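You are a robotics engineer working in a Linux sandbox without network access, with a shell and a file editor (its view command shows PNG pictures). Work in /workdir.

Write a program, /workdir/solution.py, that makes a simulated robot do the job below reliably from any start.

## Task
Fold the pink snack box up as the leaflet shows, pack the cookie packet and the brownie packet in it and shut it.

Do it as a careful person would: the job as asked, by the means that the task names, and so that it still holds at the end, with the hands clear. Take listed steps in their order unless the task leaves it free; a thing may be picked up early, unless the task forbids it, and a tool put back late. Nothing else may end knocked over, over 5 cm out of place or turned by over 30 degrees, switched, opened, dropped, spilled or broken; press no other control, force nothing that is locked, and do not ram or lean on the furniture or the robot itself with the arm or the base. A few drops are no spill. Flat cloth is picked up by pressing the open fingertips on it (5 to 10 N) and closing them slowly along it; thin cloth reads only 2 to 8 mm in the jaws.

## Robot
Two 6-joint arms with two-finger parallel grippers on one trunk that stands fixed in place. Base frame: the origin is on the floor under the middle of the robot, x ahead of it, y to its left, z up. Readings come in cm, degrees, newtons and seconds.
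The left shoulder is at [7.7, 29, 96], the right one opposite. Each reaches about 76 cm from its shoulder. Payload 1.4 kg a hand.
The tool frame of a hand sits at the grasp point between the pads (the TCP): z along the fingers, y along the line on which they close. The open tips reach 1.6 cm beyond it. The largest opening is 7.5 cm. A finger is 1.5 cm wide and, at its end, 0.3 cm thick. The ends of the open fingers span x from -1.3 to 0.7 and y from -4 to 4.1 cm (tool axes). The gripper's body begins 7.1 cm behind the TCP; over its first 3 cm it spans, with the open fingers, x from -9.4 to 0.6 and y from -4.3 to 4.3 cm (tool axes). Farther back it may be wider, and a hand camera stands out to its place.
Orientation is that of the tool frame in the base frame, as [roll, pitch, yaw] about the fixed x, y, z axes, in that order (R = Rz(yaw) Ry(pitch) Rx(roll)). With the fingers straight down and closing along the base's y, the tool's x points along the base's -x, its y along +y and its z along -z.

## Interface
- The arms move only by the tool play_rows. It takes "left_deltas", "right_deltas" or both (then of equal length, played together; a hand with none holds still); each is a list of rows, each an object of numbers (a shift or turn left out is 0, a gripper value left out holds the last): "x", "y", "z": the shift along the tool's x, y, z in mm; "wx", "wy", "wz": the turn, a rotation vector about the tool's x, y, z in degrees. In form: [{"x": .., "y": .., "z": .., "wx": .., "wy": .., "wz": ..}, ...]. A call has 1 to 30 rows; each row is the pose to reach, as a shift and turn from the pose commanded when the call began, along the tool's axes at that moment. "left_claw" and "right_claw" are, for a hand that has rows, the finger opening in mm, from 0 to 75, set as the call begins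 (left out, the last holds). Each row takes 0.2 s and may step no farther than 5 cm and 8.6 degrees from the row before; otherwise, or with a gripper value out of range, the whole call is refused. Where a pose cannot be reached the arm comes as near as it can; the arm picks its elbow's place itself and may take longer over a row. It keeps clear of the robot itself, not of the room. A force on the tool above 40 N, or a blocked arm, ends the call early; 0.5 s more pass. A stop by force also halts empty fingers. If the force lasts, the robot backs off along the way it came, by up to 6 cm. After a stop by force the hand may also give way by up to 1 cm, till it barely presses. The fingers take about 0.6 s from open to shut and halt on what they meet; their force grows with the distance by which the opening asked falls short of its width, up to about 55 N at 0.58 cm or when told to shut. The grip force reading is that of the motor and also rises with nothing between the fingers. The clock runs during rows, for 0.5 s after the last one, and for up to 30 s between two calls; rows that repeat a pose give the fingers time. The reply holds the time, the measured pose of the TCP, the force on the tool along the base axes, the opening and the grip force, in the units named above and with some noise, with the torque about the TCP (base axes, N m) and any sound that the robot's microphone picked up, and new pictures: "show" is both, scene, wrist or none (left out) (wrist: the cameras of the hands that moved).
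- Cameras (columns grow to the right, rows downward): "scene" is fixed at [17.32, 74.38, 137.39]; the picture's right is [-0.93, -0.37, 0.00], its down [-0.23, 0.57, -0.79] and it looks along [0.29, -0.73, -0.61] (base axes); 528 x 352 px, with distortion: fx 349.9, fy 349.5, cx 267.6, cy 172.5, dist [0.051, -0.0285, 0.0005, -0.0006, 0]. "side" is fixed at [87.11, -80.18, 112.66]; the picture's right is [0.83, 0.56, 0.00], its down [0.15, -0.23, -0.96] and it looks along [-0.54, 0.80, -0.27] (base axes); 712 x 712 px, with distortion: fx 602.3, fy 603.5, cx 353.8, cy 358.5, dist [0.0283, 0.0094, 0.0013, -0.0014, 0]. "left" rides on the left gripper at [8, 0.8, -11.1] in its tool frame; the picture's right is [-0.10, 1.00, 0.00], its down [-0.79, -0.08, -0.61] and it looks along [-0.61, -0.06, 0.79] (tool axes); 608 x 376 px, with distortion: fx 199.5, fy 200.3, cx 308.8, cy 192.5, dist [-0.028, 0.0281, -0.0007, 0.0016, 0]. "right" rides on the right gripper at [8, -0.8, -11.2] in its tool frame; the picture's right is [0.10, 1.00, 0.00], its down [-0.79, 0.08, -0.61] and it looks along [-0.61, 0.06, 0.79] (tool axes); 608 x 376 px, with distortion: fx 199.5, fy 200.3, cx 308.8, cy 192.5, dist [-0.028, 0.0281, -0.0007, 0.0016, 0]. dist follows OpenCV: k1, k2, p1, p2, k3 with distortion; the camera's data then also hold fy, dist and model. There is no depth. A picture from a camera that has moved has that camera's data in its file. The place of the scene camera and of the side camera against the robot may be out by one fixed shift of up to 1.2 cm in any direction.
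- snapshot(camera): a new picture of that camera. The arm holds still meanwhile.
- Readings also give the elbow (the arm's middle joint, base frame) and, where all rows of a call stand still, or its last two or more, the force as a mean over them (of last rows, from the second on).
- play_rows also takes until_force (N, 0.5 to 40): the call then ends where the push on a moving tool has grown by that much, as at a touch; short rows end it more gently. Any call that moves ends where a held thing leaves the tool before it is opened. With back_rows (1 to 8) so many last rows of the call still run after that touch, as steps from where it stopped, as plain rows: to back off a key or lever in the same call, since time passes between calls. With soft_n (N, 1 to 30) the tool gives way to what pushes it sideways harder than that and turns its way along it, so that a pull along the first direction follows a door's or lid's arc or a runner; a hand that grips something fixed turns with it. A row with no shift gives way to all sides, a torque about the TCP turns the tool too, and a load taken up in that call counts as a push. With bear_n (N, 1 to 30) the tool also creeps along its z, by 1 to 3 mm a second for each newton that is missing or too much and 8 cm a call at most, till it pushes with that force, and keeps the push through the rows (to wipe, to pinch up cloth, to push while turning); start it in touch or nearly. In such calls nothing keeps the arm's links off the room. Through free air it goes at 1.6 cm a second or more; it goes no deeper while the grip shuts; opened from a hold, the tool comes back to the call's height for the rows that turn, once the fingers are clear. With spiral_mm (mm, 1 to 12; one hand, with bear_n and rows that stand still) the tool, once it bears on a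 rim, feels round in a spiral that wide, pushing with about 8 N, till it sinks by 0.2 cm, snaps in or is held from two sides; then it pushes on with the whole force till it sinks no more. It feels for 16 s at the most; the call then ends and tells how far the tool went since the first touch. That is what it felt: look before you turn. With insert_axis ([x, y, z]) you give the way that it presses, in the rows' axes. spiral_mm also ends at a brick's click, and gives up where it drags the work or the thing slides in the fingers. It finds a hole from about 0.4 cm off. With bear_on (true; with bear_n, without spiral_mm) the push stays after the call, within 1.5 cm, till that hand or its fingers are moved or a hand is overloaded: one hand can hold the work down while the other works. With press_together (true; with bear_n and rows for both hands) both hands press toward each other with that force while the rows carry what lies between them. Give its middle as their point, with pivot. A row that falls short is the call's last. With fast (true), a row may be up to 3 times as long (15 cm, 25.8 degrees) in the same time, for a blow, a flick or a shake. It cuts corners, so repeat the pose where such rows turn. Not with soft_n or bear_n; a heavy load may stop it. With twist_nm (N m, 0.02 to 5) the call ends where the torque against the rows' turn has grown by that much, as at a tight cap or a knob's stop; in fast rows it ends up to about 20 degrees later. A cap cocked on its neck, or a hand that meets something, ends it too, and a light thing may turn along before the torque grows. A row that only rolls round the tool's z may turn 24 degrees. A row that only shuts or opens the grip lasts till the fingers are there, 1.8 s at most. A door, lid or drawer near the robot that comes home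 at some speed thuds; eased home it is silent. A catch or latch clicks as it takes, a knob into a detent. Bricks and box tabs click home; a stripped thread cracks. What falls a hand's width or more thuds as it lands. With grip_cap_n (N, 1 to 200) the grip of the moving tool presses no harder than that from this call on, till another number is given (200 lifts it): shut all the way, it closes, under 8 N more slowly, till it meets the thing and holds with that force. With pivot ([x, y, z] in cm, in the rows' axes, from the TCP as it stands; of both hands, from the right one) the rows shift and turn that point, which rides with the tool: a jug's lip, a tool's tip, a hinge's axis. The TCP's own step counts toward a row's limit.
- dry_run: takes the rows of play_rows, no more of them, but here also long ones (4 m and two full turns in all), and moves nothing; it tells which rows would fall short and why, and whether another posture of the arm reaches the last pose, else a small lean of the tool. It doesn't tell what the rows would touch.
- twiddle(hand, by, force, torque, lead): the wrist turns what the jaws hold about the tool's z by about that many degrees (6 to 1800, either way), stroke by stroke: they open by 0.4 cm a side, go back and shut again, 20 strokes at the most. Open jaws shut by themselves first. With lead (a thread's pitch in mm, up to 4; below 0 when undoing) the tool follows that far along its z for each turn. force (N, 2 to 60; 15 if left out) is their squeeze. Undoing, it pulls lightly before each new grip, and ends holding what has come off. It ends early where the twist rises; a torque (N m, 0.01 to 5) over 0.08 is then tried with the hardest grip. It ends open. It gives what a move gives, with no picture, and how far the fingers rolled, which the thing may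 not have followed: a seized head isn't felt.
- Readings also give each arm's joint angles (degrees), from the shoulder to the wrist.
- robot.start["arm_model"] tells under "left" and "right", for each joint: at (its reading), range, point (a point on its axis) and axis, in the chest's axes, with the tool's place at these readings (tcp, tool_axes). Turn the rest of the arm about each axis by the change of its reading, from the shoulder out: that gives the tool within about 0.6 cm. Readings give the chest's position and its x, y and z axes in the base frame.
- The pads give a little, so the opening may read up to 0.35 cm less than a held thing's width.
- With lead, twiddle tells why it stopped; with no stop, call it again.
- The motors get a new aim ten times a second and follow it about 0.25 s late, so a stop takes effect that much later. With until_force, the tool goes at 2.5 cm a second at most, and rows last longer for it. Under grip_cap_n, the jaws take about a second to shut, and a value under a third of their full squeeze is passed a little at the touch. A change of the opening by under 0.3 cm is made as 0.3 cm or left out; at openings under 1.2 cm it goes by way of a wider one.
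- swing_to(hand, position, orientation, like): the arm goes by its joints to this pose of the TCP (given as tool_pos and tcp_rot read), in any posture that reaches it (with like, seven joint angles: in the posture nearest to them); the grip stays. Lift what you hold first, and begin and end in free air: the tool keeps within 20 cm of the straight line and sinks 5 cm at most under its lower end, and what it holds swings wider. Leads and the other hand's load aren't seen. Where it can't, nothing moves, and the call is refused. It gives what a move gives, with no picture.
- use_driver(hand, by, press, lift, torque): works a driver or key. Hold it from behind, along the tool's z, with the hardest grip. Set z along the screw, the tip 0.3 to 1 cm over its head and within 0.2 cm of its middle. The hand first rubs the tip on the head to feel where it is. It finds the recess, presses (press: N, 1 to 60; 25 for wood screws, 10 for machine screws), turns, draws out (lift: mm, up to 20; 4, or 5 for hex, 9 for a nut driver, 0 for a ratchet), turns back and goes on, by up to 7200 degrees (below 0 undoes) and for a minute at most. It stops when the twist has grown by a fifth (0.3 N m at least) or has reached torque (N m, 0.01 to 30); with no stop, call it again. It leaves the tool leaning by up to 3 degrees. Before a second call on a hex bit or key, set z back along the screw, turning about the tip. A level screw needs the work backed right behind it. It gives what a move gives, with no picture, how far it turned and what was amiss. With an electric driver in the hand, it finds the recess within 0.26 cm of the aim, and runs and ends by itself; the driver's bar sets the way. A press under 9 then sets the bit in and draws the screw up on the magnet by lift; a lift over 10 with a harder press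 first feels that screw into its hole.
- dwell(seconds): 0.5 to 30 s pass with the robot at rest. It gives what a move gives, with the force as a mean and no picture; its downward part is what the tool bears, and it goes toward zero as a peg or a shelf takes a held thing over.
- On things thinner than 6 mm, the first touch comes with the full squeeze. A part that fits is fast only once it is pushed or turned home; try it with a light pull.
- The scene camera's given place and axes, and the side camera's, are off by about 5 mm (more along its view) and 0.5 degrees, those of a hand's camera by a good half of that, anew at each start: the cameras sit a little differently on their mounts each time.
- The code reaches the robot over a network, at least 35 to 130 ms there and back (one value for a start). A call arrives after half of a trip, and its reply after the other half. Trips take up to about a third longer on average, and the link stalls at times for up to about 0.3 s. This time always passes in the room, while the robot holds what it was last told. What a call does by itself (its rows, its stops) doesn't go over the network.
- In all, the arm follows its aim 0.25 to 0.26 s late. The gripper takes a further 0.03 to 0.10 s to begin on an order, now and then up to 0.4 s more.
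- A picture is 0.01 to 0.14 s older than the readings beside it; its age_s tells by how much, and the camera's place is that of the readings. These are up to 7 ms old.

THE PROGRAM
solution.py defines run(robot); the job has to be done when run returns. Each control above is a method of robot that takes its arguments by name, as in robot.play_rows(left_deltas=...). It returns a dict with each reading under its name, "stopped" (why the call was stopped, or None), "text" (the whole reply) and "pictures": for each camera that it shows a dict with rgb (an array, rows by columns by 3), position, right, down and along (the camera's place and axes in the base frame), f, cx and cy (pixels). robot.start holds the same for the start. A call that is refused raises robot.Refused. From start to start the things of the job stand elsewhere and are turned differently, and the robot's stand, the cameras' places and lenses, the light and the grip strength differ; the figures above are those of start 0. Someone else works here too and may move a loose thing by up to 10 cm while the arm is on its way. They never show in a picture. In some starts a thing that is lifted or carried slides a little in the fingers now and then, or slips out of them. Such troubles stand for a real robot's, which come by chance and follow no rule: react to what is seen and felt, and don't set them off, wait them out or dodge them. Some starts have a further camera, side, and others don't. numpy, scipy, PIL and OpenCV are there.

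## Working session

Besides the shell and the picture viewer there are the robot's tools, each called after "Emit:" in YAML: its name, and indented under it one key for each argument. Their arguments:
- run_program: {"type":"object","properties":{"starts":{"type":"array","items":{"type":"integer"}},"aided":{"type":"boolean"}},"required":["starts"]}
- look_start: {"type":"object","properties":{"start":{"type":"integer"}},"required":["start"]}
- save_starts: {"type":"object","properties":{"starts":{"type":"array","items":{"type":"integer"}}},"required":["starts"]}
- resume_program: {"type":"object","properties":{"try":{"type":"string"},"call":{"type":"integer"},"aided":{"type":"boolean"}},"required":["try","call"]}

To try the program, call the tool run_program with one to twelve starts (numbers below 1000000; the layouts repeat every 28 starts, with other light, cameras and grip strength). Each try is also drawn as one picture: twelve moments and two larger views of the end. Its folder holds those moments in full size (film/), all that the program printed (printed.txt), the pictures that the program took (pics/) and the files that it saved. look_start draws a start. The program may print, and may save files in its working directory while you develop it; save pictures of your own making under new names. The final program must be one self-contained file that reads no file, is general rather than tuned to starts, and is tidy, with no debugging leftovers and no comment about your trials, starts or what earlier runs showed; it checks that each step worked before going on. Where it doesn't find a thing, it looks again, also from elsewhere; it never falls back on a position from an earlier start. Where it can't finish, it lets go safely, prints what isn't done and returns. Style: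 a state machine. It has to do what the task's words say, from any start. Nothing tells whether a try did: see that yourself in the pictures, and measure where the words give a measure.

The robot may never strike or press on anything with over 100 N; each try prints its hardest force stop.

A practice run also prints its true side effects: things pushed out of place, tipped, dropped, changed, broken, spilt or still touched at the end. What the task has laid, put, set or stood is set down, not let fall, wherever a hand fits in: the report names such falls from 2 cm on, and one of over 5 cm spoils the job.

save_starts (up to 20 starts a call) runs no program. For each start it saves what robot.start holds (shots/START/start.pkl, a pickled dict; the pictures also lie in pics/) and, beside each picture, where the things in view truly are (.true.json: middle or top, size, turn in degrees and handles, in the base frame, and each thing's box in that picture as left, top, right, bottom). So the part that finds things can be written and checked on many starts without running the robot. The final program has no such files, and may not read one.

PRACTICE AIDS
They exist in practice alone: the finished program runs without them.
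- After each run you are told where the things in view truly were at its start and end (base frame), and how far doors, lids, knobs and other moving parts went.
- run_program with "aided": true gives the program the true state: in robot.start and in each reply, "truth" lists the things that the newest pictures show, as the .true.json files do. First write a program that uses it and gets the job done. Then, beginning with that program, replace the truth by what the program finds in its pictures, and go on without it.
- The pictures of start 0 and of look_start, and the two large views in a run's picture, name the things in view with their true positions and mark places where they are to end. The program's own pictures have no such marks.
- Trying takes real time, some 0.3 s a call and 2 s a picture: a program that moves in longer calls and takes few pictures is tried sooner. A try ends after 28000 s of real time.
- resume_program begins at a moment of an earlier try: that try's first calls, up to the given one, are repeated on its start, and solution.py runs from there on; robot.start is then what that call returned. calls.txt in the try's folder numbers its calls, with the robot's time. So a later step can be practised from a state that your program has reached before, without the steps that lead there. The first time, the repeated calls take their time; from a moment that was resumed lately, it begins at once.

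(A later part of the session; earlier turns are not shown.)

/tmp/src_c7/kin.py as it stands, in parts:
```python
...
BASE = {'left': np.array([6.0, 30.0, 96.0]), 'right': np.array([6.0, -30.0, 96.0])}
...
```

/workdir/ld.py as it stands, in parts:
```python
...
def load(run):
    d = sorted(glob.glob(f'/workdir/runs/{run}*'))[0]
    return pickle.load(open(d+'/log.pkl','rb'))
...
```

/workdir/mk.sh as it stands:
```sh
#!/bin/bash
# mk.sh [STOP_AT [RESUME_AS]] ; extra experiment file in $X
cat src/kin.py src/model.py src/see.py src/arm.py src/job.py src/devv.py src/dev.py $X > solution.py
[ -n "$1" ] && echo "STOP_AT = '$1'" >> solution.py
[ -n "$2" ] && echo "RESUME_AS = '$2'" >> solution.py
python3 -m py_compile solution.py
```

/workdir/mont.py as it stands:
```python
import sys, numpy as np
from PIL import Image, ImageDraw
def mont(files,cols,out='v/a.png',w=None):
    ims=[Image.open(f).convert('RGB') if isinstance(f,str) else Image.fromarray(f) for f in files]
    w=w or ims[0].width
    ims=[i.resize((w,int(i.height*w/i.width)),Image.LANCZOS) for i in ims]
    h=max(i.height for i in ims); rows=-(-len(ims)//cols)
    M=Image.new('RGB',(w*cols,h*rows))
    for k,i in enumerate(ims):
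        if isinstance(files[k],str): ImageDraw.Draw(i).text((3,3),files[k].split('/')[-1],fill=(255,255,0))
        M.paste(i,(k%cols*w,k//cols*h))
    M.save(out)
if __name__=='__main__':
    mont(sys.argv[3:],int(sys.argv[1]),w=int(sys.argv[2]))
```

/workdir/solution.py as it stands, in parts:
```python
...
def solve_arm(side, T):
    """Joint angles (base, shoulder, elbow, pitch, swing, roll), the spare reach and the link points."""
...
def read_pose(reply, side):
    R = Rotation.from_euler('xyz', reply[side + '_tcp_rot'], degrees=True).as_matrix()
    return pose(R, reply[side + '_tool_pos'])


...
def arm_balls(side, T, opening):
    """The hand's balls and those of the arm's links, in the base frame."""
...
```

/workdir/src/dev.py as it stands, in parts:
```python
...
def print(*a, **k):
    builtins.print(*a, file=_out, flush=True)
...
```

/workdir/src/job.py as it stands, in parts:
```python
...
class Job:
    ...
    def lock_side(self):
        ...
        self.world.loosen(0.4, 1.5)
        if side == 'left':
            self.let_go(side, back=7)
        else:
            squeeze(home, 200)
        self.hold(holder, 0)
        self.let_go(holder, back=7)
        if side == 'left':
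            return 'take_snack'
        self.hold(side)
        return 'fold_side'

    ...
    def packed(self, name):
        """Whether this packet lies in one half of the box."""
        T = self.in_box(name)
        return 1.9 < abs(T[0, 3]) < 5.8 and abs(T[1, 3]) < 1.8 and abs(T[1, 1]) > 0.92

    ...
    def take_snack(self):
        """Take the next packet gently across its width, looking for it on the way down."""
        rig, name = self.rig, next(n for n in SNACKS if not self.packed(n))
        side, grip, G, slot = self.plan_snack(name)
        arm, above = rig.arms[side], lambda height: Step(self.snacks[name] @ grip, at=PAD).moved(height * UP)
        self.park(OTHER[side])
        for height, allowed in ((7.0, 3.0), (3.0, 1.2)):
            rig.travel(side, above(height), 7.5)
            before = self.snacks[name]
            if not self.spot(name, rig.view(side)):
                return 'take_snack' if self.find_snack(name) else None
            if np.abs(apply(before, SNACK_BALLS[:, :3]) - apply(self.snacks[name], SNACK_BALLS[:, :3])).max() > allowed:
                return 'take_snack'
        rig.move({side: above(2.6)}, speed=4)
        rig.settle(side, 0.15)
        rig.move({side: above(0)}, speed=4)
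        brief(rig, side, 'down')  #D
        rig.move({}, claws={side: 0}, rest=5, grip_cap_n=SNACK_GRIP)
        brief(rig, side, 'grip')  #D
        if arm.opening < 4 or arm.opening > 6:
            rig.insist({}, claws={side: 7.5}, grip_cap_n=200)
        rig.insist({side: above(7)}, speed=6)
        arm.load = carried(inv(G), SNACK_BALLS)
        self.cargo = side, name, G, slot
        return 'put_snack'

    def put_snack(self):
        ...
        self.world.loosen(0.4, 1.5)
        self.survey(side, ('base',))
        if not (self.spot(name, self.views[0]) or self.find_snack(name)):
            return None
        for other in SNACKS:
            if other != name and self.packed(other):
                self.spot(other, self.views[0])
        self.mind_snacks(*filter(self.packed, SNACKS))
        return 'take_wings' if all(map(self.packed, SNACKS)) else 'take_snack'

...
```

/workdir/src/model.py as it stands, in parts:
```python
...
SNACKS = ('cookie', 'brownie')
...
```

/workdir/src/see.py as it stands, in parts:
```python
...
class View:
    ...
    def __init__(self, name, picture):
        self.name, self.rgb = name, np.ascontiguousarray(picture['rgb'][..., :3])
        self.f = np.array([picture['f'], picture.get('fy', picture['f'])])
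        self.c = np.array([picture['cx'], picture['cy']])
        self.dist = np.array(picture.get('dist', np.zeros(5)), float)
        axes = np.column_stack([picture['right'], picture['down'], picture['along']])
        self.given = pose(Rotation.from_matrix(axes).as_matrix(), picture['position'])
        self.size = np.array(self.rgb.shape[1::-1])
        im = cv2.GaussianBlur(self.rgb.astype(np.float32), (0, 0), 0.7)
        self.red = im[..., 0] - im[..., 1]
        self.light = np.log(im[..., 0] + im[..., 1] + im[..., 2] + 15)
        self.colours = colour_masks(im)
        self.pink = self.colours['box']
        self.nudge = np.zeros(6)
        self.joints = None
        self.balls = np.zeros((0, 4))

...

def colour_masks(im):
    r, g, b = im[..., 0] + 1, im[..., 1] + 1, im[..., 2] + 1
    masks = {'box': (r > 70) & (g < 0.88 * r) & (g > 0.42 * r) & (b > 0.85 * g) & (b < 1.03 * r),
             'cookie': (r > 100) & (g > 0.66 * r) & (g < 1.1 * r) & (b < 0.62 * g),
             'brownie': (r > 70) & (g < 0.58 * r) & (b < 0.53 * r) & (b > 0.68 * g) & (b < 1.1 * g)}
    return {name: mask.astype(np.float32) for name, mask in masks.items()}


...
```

View /workdir/v/a.png

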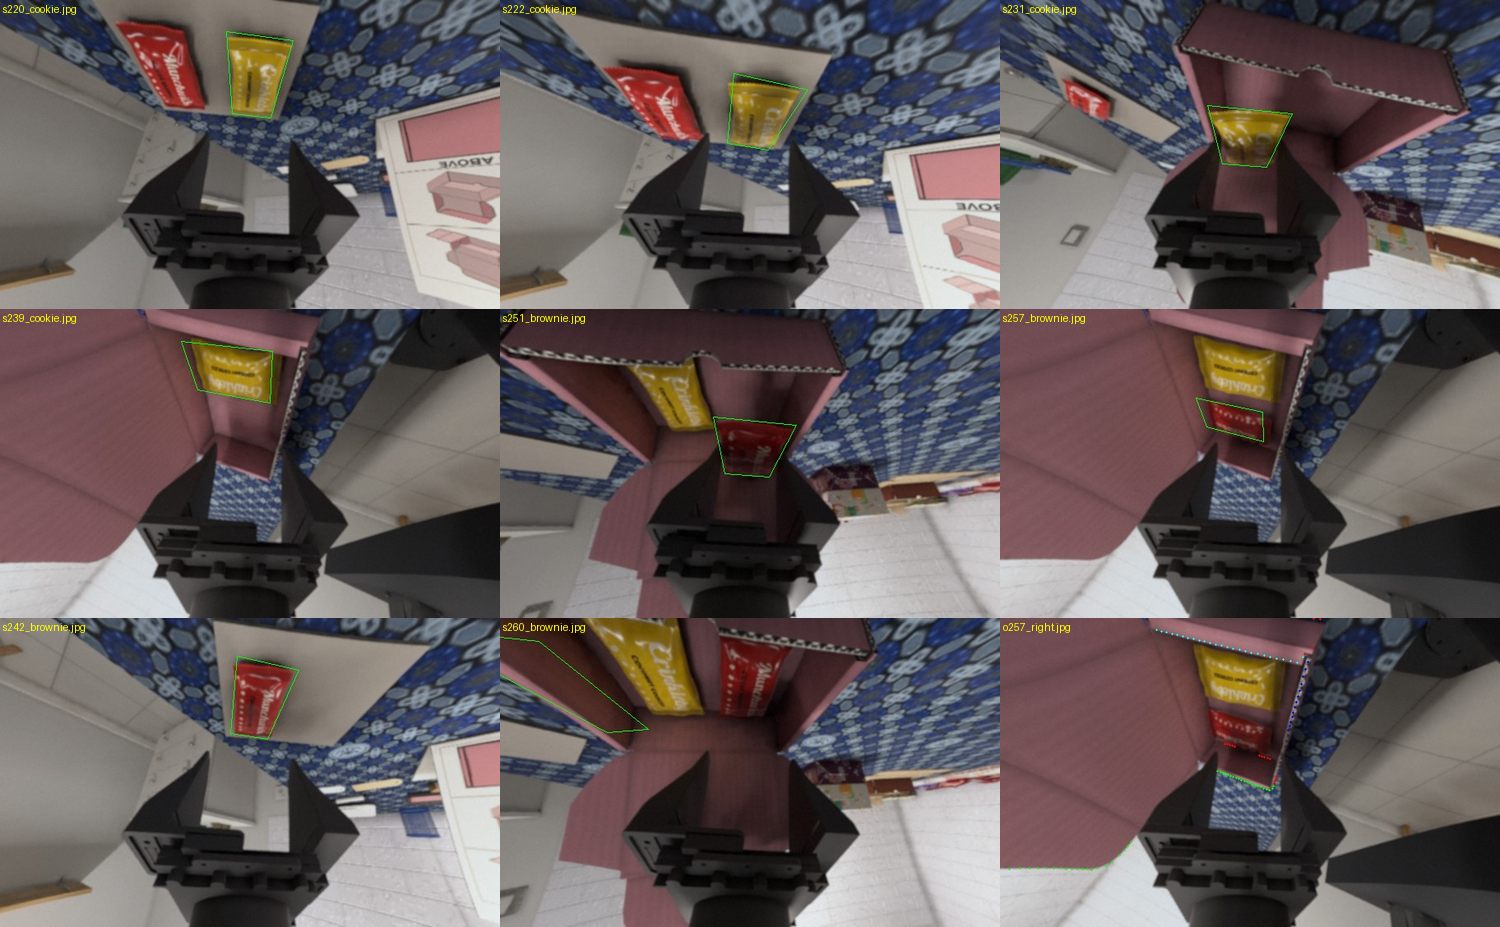

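```bash
cd /workdir; cat > t12.py <<'E'
import pickle, numpy as np, cv2
from PIL import Image
log=pickle.load(open('runs/027_start25/log.pkl','rb'))
pics={e['n']:e['pictures'] for e in log if e.get('pictures')}
print(pics.keys())
k=608/500
def at(n,x,y,r=5):
    im=list(pics[n].values())[0]['rgb'][...,:3].astype(float); x=int(x*k);y=int(y*k); p=np.median(im[y-r:y+r,x-r:x+r].reshape(-1,3),0); print(n,x,y,p,(p[1]/p[0]).round(2),(p[2]/p[0]).round(2),(p[2]/p[1]).round(2))
n=[a for a in pics if a]
E
python3 - <<'E'
exec(open('/workdir/t12.py').read())
ks=sorted(pics); 
import builtins
print(ks)
def near(m): return m if m in pics else None
for m,pts in ((260,[(80,70),(60,50),(100,100),(230,70),(200,115),(300,70),(215,60)]),(251,[(240,135),(265,150),(90,85),(300,90)]),(257,[(235,112),(250,135)]),(242,[(250,90),(280,60)])):
    for p in pts: at(m,*p)
E
cat fk/16.txt | cut -c1-200 | grep -v '^==' | head -40
```

```text
dict_keys([216, 220, 222, 231, 239, 242, 244, 251, 257, 260, 263])
[216, 220, 222, 231, 239, 242, 244, 251, 257, 260, 263]
260 97 85 [76.5 42.  36. ] 0.55 0.47 0.86
260 72 60 [71. 39. 32.] 0.55 0.45 0.82
260 121 121 [82. 45. 40.] 0.55 0.49 0.89
260 279 85 [99.  30.  25.5] 0.3 0.26 0.85
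260 243 139 [85. 52. 49.] 0.61 0.58 0.94
260 364 85 [55.5 31.  33. ] 0.56 0.59 1.06
260 261 72 [79.  52.5 56. ] 0.66 0.71 1.07
251 291 164 [49.  7.  7.] 0.14 0.14 1.0
251 322 182 [47.  23.  21.5] 0.49 0.46 0.93
251 109 103 [64. 34. 31.] 0.53 0.48 0.91
251 364 109 [48.  26.  27.5] 0.54 0.57 1.06
257 285 136 [93.5 24.  23. ] 0.26 0.25 0.96
257 304 164 [32. 15. 16.] 0.47 0.5 1.07
242 304 109 [89. 37. 35.] 0.42 0.39 0.95
242 340 72 [112.   30.5  28. ] 0.27 0.25 0.92
call 9 right slack -1.7 [60. 76. 22. 37. 90.  0.]
plan_ear ('ear_fL', 'left') 0.37 [ 0.12  0.   -0.99] holder [ 5.24 -8.29  0.42] [ 0.21  0.49 -0.85]
place ear_fL left [0.84 0.54 0.  ] 65 False 3 3 4.75 [  39.   24. -100.] 0.0
call 47 arms gap 51.8 table 7.5 shelf 1.3 packets 27.5
place ear_fL left [ 0.99 -0.16  0.  ] 85 True 1 1 0.27 [  39.   24. -100.] 0.0
 plan raise_back r cost 3.0 worst 0/16 1.6 strain 0.0 ball 20 gap -0.1 other [ 28  76  50  -1 132  65]
 plan set_back r cost 5.7 worst 0/18 1.9 strain 0.0 ball 50 gap 0.1 wingR [ 31  69  53   1 130  37]
shift to [  36.    9. -100.]
 plan fold_ear r cost 5.8 worst 0/27 2.9 strain 0.0 ball 55 gap 0.0 wingR [ 24  62  58  64 125 -37]
call 145 arms gap 16.6 table 6.1 shelf 11.7 packets -0.3
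call 146 arms gap 6.7 table 2.2 shelf 5.8 packets -0.0
 plan square_back r cost 1.0 worst 0/6 0.8 strain 0.0 ball 41 gap 0.0 wingR [ 17  57  81   7 165  36]
 plan fold_side r cost 1.0 worst 4/6 0.8 strain 0.0 ball 71 gap 0.9 shelf [ 19  26 159 -54 116  51]
side Roll(flap='innerR', place=0, tilt=22, camera=-1, lean=22) 50
call 164 arms gap 15.6 table 6.0 shelf 1.1 packets 6.4
call 166 arms gap 26.8 table 6.0 shelf 1.1 packets 15.1
call 167 arms gap 27.6 table 5.3 shelf 1.1 packets 15.1
180   >> click click
side Roll(flap='innerL', place=-1, tilt=22, camera=-1, lean=22) 50
204   >> click click
slid 0.0
 plan plan_snack l cost 16.5 worst 0/4 15.0 strain 0.0 ball 72 gap -1.7 tuck [-37  51  78  27 110 -21]
 plan plan_snack r cost 11.1 worst 0/4 10.8 strain 0.0 ball 72 gap -1.1 tuck [40 59 62 39 67 46]
route right lack 0.08
route right lack 0.05
route right lack 0.47
slid 0.0
call 243 arms gap 20.0 table 6.7 shelf 7.8 packets 0.4
 plan take_wings l cost 1.1 worst 0/6 0.9 strain 0.0 ball 56 gap 0.6 tuck [-37  17 107  42 129 -66]
aside 75
tuck [[-0.59 -0.81  0.  ]
 [-3.   27.25  0.13]] 20 -15 40
time 572 calls 320
```

```bash
cd /workdir; python3 - <<'E'
p='src/see.py'; s=open(p).read()
s=s.replace("self.colours = colour_masks(im)","self.colours = colour_masks(im, name in BASE)")
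s=s.replace('''def colour_masks(im):
    r, g, b = im[..., 0] + 1, im[..., 1] + 1, im[..., 2] + 1
''','''def colour_masks(im, near):
    """Where the card and the two wrappers show; from afar their print and their surroundings blur into them."""
    r, g, b = im[..., 0] + 1, im[..., 1] + 1, im[..., 2] + 1
    dim, red = (40, 0.43) if near else (70, 0.58)
''')
s=s.replace("'cookie': (r > 100) &","'cookie': (r > 1.4 * dim) &").replace("'brownie': (r > 70) & (g < 0.58 * r) & (b < 0.53 * r) & (b > 0.68 * g) & (b < 1.1 * g)}","'brownie': (r > dim) & (g < red * r) & (b < 0.92 * red * r) & (b > 0.68 * g - 4) & (b < 1.1 * g + 4)}")
open(p,'w').write(s)
p='src/job.py'; s=open(p).read()
s=s.replace("abs(T[1, 3]) < 1.8 and","abs(T[1, 3]) < 2.5 and")
s=s.replace('''        rig, name = self.rig, next(n for n in SNACKS if not self.packed(n))
''','''        if all(map(self.packed, SNACKS)):
            return 'take_wings'
        rig, name = self.rig, next(n for n in SNACKS if not self.packed(n))
''')
s=s.replace("return 'take_wings' if all(map(self.packed, SNACKS)) else 'take_snack'","return 'take_snack'")
open(p,'w').write(s)
E
./mk.sh "" take_wings
```

```text
(no output)
```

Emit:
resume_program:
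  try: "027_start25"
  call: 258
  aided: true

```text
start 25: the program ran to its end; ended at 814 s after 82 calls; force stops 0; side effects: none; picture: runs/028_start25/film.png
truly, at the start (base frame, cm): pink snack box middle [45.2, 7.1, 76.1], turned -106.0 degrees; cookie packet middle [60.1, -20.4, 77.6], turned -130.0 degrees; pink snack box inside top [45.6, 7.0, 76.3], turned -106.0 degrees; brownie packet middle [54.5, -27.2, 77.6], turned -130.0 degrees; pink snack box front wall middle [36.8, 9.5, 76.1], turned to 0.0 degrees (shut 90.0, open 0.0); pink snack box right front ear middle [33.8, -1.3, 76.1], turned to -0.0 degrees (shut 90.0, open 0.0); pink snack box left front ear middle [39.9, 20.3, 76.1], turned to -0.0 degrees (shut 90.0, open 0.0); pink snack box right outer wall middle [42.1, -3.9, 76.1], turned to 0.0 degrees (shut 90.0, open 0.0); pink snack box right wall top middle [41.2, -6.8, 76.1], turned to 0.0 degrees (shut 90.0, open 0.0); pink snack box left outer wall middle [48.3, 18.2, 76.1], turned to 0.0 degrees (shut 90.0, open 0.0); pink snack box right inner wall middle [40.4, -9.6, 76.1], turned to 0.0 degrees (shut 90.0, open 0.0); pink snack box left wall top middle [49.2, 21.1, 76.1], turned to 0.0 degrees (shut 90.0, open 0.0); pink snack box back wall middle [53.7, 4.7, 76.1], turned to -0.0 degrees (shut 90.0, open 0.0); pink snack box left inner wall middle [50.0, 23.9, 76.1], turned to 0.0 degrees (shut 90.0, open 0.0); pink snack box right back ear middle [50.5, -6.0, 76.1], turned to 0.0 degrees (shut 90.0, open 0.0); pink snack box left back ear middle [56.6, 15.5, 76.1], turned to 0.0 degrees (shut 90.0, open 0.0)
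truly, at the end (base frame, cm): pink snack box middle [45.3, 3.8, 76.1], turned -88.0 degrees; cookie packet middle [46.1, 0.2, 77.3], turned -84.0 degrees; pink snack box inside top [45.7, 3.8, 76.3], turned -88.0 degrees; brownie packet middle [46.1, 7.6, 77.3], turned -88.0 degrees; pink snack box right lid wing middle [49.3, -4.4, 87.4], turned to 68.4 degrees (shut 90.0, open 0.0); pink snack box right wall top middle [45.6, -4.7, 81.5], turned to 83.7 degrees (shut 90.0, open 0.0); pink snack box right outer wall middle [45.6, -5.0, 78.8], turned to 89.5 degrees (shut 90.0, open 0.0); pink snack box right inner wall middle [45.6, -4.3, 78.9], turned to 95.5 degrees (shut 90.0, open 0.0); snack board middle [57.3, -23.8, 76.3], turned -130.0 degrees; pink snack box tuck flap middle [48.1, 3.9, 94.3], turned to 60.9 degrees (shut 90.0, open 0.0); pink snack box front wall middle [39.1, 3.6, 78.8], turned to 90.1 degrees (shut 90.0, open 0.0); pink snack box left lid wing middle [48.6, 12.2, 87.4], turned to 74.7 degrees (shut 90.0, open 0.0); pink snack box lid middle [50.8, 4.1, 87.4], turned to 5.0 degrees (shut 90.0, open 0.0); pink snack box left wall top middle [44.9, 12.3, 81.5], turned to 84.5 degrees (shut 90.0, open 0.0); pink snack box left outer wall middle [44.9, 12.7, 78.8], turned to 89.5 degrees (shut 90.0, open 0.0); pink snack box left inner wall middle [44.9, 12.0, 78.9], turned to 94.7 degrees (shut 90.0, open 0.0)
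truly, parts that move: pink snack box front wall turns from 90 (shut) to 0 (open) degrees: 0 at the start, 0 to 90.1 on the way, 90.1 at the end; pink snack box right front ear turns from 90 (shut) to 0 (open) degrees: -0 at the start, -0 to 89.7 on the way, 89.5 at the end; pink snack box left front ear turns from 90 (shut) to 0 (open) degrees: -0 at the start, -0 to 89.9 on the way, 89.9 at the end; pink snack box right outer wall turns from 90 (shut) to 0 (open) degrees: 0 at the start, 0 to 90.1 on the way, 89.5 at the end; pink snack box right wall top turns from 90 (shut) to 0 (open) degrees: 0 at the start, 0 to 84.3 on the way, 83.7 at the end; pink snack box left outer wall turns from 90 (shut) to 0 (open) degrees: 0 at the start, 0 to 90.4 on the way, 89.5 at the end; pink snack box right inner wall turns from 90 (shut) to 0 (open) degrees: 0 at the start, 0 to 96.2 on the way, 95.5 at the end; pink snack box left wall top turns from 90 (shut) to 0 (open) degrees: 0 at the start, 0 to 84.8 on the way, 84.5 at the end
```

```bash
cd /workdir; cat runs/028_start25/out.txt
```

```text
resume /workdir/runs/027_start25/ck_258_take_snack.key 0.11
261 look  l 0.54 n109 d 0.6,-0.1,-0.4  
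265 round l -11.5,6.5,14.2 F -0,0,-0 w 2.48 F=89 B=89 tuck=-1 oR=90 tR=84 iR=96 wR=1 oL=90 tL=84 iL=95 co=44.1,1.2,77.3,-87 br=44.4,8.5,77.3,-90 box=43.4,4.8,-90
266 shut l -11.5,6.4,14.3 F -0,0,-0 w 0.21 
267 look  l 0.68 n89 d 0.6,-0.2,-0.7  
269 look  r 0.45 n104 d 0.6,-0.2,-0.7  
272 round r 11.5,6.4,14.3 F 0,0,-0 w 2.6 efR=90 efL=90 wL=1 co=44.1,1.2,77.4,-87 br=44.5,8.5,77.4,-90 box=43.4,4.8,-91
273 shut r 11.4,6.4,14.3 F 0,0,-0 w 0.2 wL=0 co=44.3,1.1,77.4,-86 br=44.5,8.4,77.4,-90 box=43.5,4.7,-90
274 look  r 0.69 n92 d 0.5,-0.1,-0.3 wR=3/1 
== 275 t634 -> fold_wings tuck=-1 efR=90 oR=90 tR=84 iR=96 wR=1 efL=90 oL=90 tL=84 iL=95 co=44.3,1.1,77.4,-86 br=44.5,8.4,77.4,-90 box=43.5,4.7,-90
aside 70
276 carried l -4.8,3.6,14.5 F -0,-0,-1 w 0.2 B=90 lid=-1 wR=2 wL=134 co=44.3,1.0,77.4,-86 br=44.5,8.3,77.4,-89 box=43.6,4.6,-90
276 carried r 11.5,6.4,14.5 F -0,0,-0 w 0.2 
278 carried l -9.4,3.1,14.6 F -1,-4,3 w 0.2 lid=0 wR=119 wL=72 co=44.7,1.6,77.4,-88,t1 br=45.1,8.9,77.5,-91,t1 box=44.1,5.3,-92,t1,z76.3
278 carried r 5.5,3.2,14.7 F 2,-2,0 w 0.2 
280 carried l -9.1,3.0,14.5 F -1,1,0 w 0.2 wR=69 wL=69 co=44.5,1.0,77.4,-87 br=44.8,8.3,77.4,-91 box=43.8,4.6,-91
280 carried r 9.3,3.1,14.8 F 1,-2,1 w 0.2 
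282 free r 10.7,-1.5,17.5 F 2,-1,1 w 2.5 wR=68
== 282 t658 -> fold_tuck B=90 tuck=-1 efR=90 oR=90 tR=84 iR=96 wR=68 efL=90 oL=90 tL=84 iL=95 wL=69 co=44.5,1.0,77.4,-87 br=44.8,8.3,77.4,-91 box=43.8,4.6,-91
tuck [[-0.59 -0.81  0.  ]
 [ 0.   27.25  0.13]] 20 -15 70
283 carried l -9.0,0.4,13.0 F -2,-4,3 w 0.21 F=90 lid=16 wL=71 co=44.7,1.0,77.4,-89 br=45.2,8.3,77.4,-92 box=44.1,4.6,-92
285 look  r 0.71 n73 d 0.3,-0.2,0.3 lid=21/17 tuck=-3/-1 
289 round r 0.1,0.9,20.2 F -0,0,-0 w 2.5 B=91 lid=17 co=44.7,1.0,77.4,-88
290 shut r 0.1,1.3,20.5 F -0,-0,-0 w 0.21 tuck=0 co=44.7,1.0,77.4,-88,t1 br=45.2,8.3,77.5,-92,t1 box=44.2,4.6,-92,t1,z76.3
291 look  r 0.73 n72 d 0.4,-0.1,0.2 lid=22/17 
292 carried l -8.8,5.1,15.1 F -1,-1,1 w 0.2 B=90 lid=-1 tuck=110 wL=69 co=43.4,0.6,79.1,-88,t18 br=43.7,7.9,79.1,-91,t18 box=42.4,4.3,-91,t18,z78.2
292 carried r 0.5,5.9,16.7 F 1,-1,0 w 0.21 
294 carried l -8.4,1.2,13.9 F -1,0,1 w 0.2 lid=6 tuck=67 wL=68 co=44.4,0.1,77.3,-88 br=44.9,7.4,77.3,-92 box=43.8,3.7,-92
294 carried r 0.9,1.0,18.6 F -1,1,-2 w 0.2 
298 carried l -6.6,1.4,13.9 F -0,-1,0 w 0.2 lid=7 tuck=61 wL=96 co=45.6,0.2,77.4,-86 br=45.7,7.6,77.4,-89 box=44.8,3.8,-90
299 carried l -8.2,1.7,14.0 F -0,-4,2 w 0.2 wL=75 co=46.1,0.4,77.4,-84 br=46.1,7.8,77.4,-88 box=45.3,4.0,-88
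303 look  l 0.80 n171 d 0.4,-0.1,-1.0  
== 304 t709 -> close_lid F=90 B=90 lid=6 tuck=61 tR=84 iR=96 wR=68 efL=90 oL=90 tL=84 iL=95 wL=75 co=46.1,0.4,77.3,-84 br=46.1,7.7,77.3,-88 box=45.3,4.0,-88
306 look  l 0.91 n154 d 0.5,-0.2,-1.0  
309 press l -9.2,-1.8,5.2 F 1,-0,-13 w 0.0 
310   >> right hand out of reach, approached as far as the arm can: row 12 (row 12: the arm would meet the other arm; short by 0.7 cm and 2.0 degrees)
312   >> right hand out of reach, approached as far as the arm can: row 1 (row 1: the arm would meet the other arm; short by 0.5 cm and 3.0 degrees)
313 look  r 0.37 n60 d 0.5,-0.2,-1.0  
315 lid 23 r -0.7,-0.9,16.8 F -0,2,-2 w 0.0 B=91 lid=12 tuck=93 box=45.3,3.9,-88
316 lid 40 r -0.3,-3.1,13.2 F 0,1,-1 w 0.0 lid=5 tuck=61
317 lid 50 r -0.8,-3.8,11.5 F 1,1,-0 w 0.0 co=46.1,0.3,77.3,-84
318 lid 58 r -0.7,-3.7,10.4 F 1,1,0 w 0.0 
319 lid 64 r -0.7,-4.0,9.5 F 1,1,-0 w 0.0 
320 lid 70 r -0.8,-4.2,8.7 F 1,1,-0 w 0.0 
321 lid 76 r -0.9,-4.3,7.7 F 1,2,-0 w 0.0 
324 off r -0.4,-8.1,8.7 F 0,0,-1 w 0.0 
325 look  r 0.24 n79 d 0.5,-0.1,-1.0 lid=72/5 tuck=95/61 wR=88 wL=88/75 
== 326 t765 -> press_lid F=90 B=91 lid=5 tuck=61 oR=90 tR=84 iR=96 efL=90 oL=90 tL=84 iL=95 wL=75 co=46.1,0.3,77.3,-84 br=46.1,7.7,77.3,-88 box=45.3,3.9,-88
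329 lid 80 r 0.4,-4.8,6.7 F -0,-1,-0 w 0.0 br=46.1,7.6,77.3,-88
330 lid 86 r 0.5,-5.0,5.6 F -0,-0,-1 w 0.0 
331 lid 90 r 0.7,-5.2,4.4 F -1,-0,-1 w 0.0 
332 lid 93 r 0.7,-5.1,4.2 F -0,0,-5 w 0.0 
336 off r -0.2,-3.4,10.0 F -0,1,-1 w 0.0 co=46.1,0.2,77.3,-84 box=45.3,3.8,-88
338 look  r 0.81 n132 d 0.6,-0.1,-0.2 lid=110/5 tuck=64/61 wR=54/68 wL=88/75 
== 340 t814 -> None F=90 lid=5 tuck=61 oR=90 tR=84 iR=96 wR=68 oL=90 tL=84 iL=95 wL=75 co=46.1,0.2,77.3,-84 br=46.1,7.6,77.3,-88 box=45.3,3.8,-88
```

View /workdir/runs/028_start25/film.png

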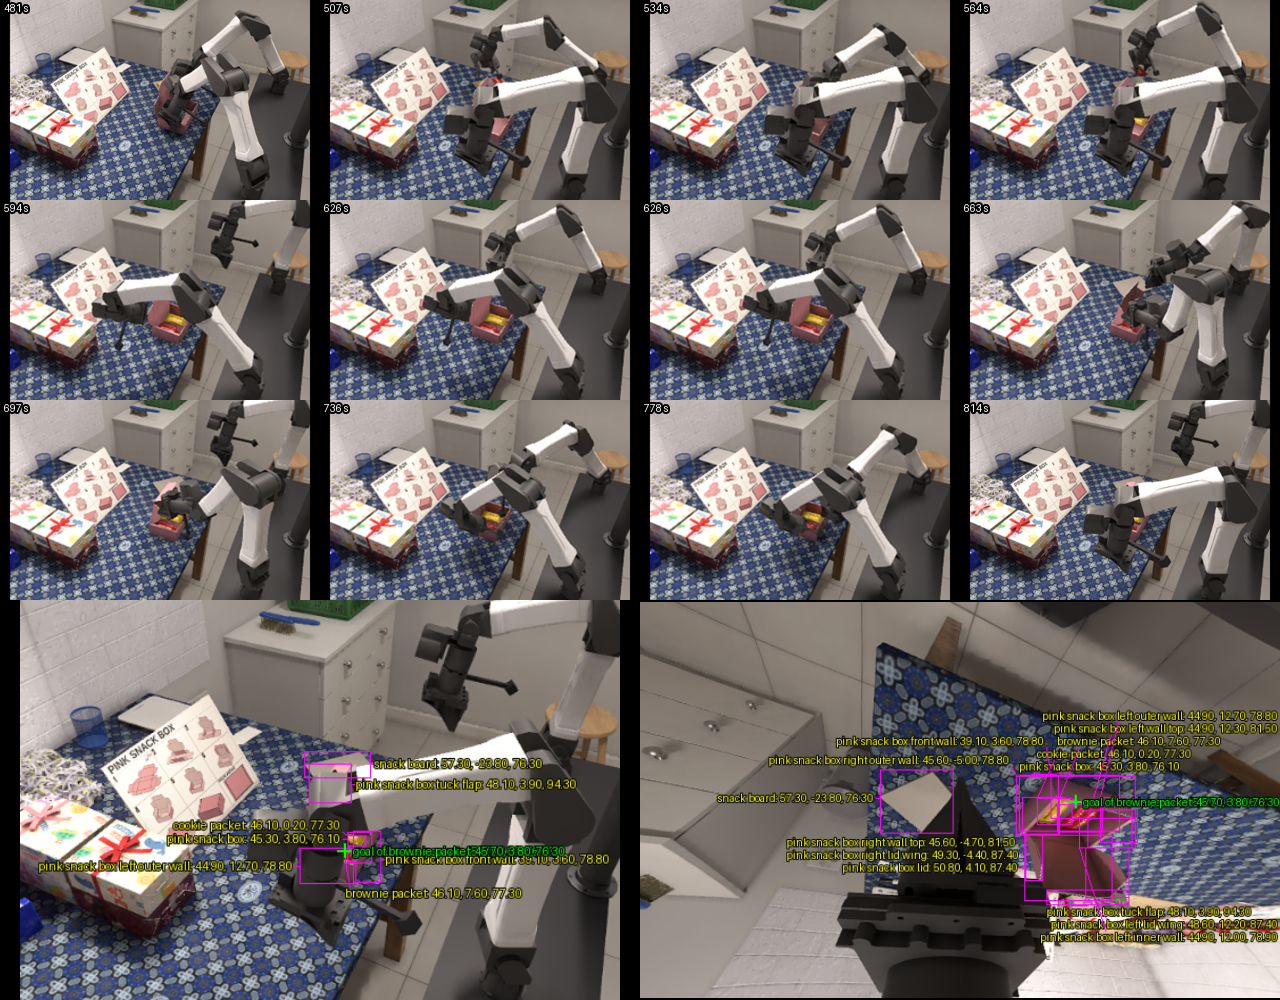

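```bash
cd /workdir; cat > t13.py <<'E'
import pickle, numpy as np
import solution as S
log={e['n']:e for e in pickle.load(open('runs/028_start25/log.pkl','rb'))}
for n in (309,310,311,312,314,315):
    e=log[n]
    if 'left_tool_pos' not in e: continue
    R={h:S.read_pose(e,h) for h in S.BASE}
    def gap(L,Rr):
        a=S.arm_balls('left',L,0);b=S.arm_balls('right',Rr,0); g=S.cdist(a[:,:3],b[:,:3])-a[:,3:]-b[:,3]; i=np.unravel_index(g.argmin(),g.shape); return round(g.min(),1),int(i[0]),int(i[1])
    print(n,e['call'],'read-read',gap(R['left'],R['right']),'cmd-read',gap(e['cmd']['left'],R['right']),'cmd-cmd',gap(e['cmd']['left'],e['cmd']['right']), S.solve_arm('left',R['left'])[0].round(),S.solve_arm('left',e['cmd']['left'])[0].round(), S.solve_arm('right',R['right'])[0].round(), e['x'][:12].round(1))
E
python3 t13.py; r=runs/028_start25; python3 mont.py 3 500 $r/o261_left.jpg $r/o269_right.jpg $r/o274_right.jpg $r/o285_right.jpg $r/o303_left.jpg $r/o338_right.jpg; ls fk
```

```text
309 play_rows read-read (np.float64(38.9), 48, 63) cmd-read (np.float64(41.6), 48, 63) cmd-cmd (np.float64(41.9), 48, 63) [ -6.  43.  91.  42.  49. -14.] [ -7.  48.  93.  39.  59. -11.] [  9.  -4. 109.  64.  91.  -2.] [-1.7 -1.1  1.4 -3.8  3.2  1.4 -0.2  1.  -0.8 -0.  -0.9 -3.8]
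310 play_rows read-read (np.float64(4.0), 71, 71) cmd-read (np.float64(7.8), 71, 71) cmd-cmd (np.float64(6.5), 75, 71) [ -6.  43.  91.  42.  49. -14.] [ -7.  48.  93.  39.  59. -11.] [57. 41. 62. 56. 29. 99.] [-1.7 -1.1  1.4 -3.8  3.2  1.4 -0.2  1.  -0.8 -0.  -0.9 -3.8]
311 swing_to read-read (np.float64(4.0), 71, 71) cmd-read (np.float64(7.6), 76, 71) cmd-cmd (np.float64(7.1), 71, 71) [ -6.  43.  91.  42.  49. -14.] [ -7.  48.  93.  39.  59. -11.] [ 58.  41.  62.  56.  29. 100.] [-1.7 -1.1  1.4 -3.8  3.2  1.4 -0.2  1.  -0.8 -0.  -0.9 -3.8]
312 play_rows read-read (np.float64(4.0), 71, 71) cmd-read (np.float64(7.7), 76, 71) cmd-cmd (np.float64(7.0), 75, 71) [ -6.  43.  91.  42.  49. -14.] [ -7.  48.  93.  39.  59. -11.] [ 58.  41.  61.  56.  29. 100.] [-1.7 -1.1  1.4 -3.8  3.2  1.4 -0.2  1.  -0.8 -0.  -0.9 -3.8]
314 play_rows read-read (np.float64(4.2), 71, 71) cmd-read (np.float64(7.6), 71, 71) cmd-cmd (np.float64(6.6), 71, 71) [ -6.  43.  91.  42.  49. -14.] [ -7.  48.  93.  39.  59. -11.] [52. 43. 64. 45. 31. 91.] [-1.7 -1.1  1.4 -3.8  3.2  1.4 -0.2  1.  -0.8 -0.  -0.9 -3.8]
315 play_rows read-read (np.float64(6.0), 71, 71) cmd-read (np.float64(6.8), 71, 71) cmd-cmd (np.float64(6.7), 71, 71) [ -6.  43.  91.  42.  49. -14.] [ -7.  48.  93.  39.  59. -11.] [58. 40. 74. 46. 27. 84.] [-1.7 -1.1  1.4 -3.8  3.2  1.4 -0.2  1.  -0.8 -0.  -0.9 -3.8]
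0.txt
1.txt
10.txt
11.txt
12.txt
13.txt
16.txt
18.txt
20.txt
21.txt
22.txt
26.txt
27.txt
5.txt
6.txt
8.txt
9.txt
fake.py
shots
solution.py
```

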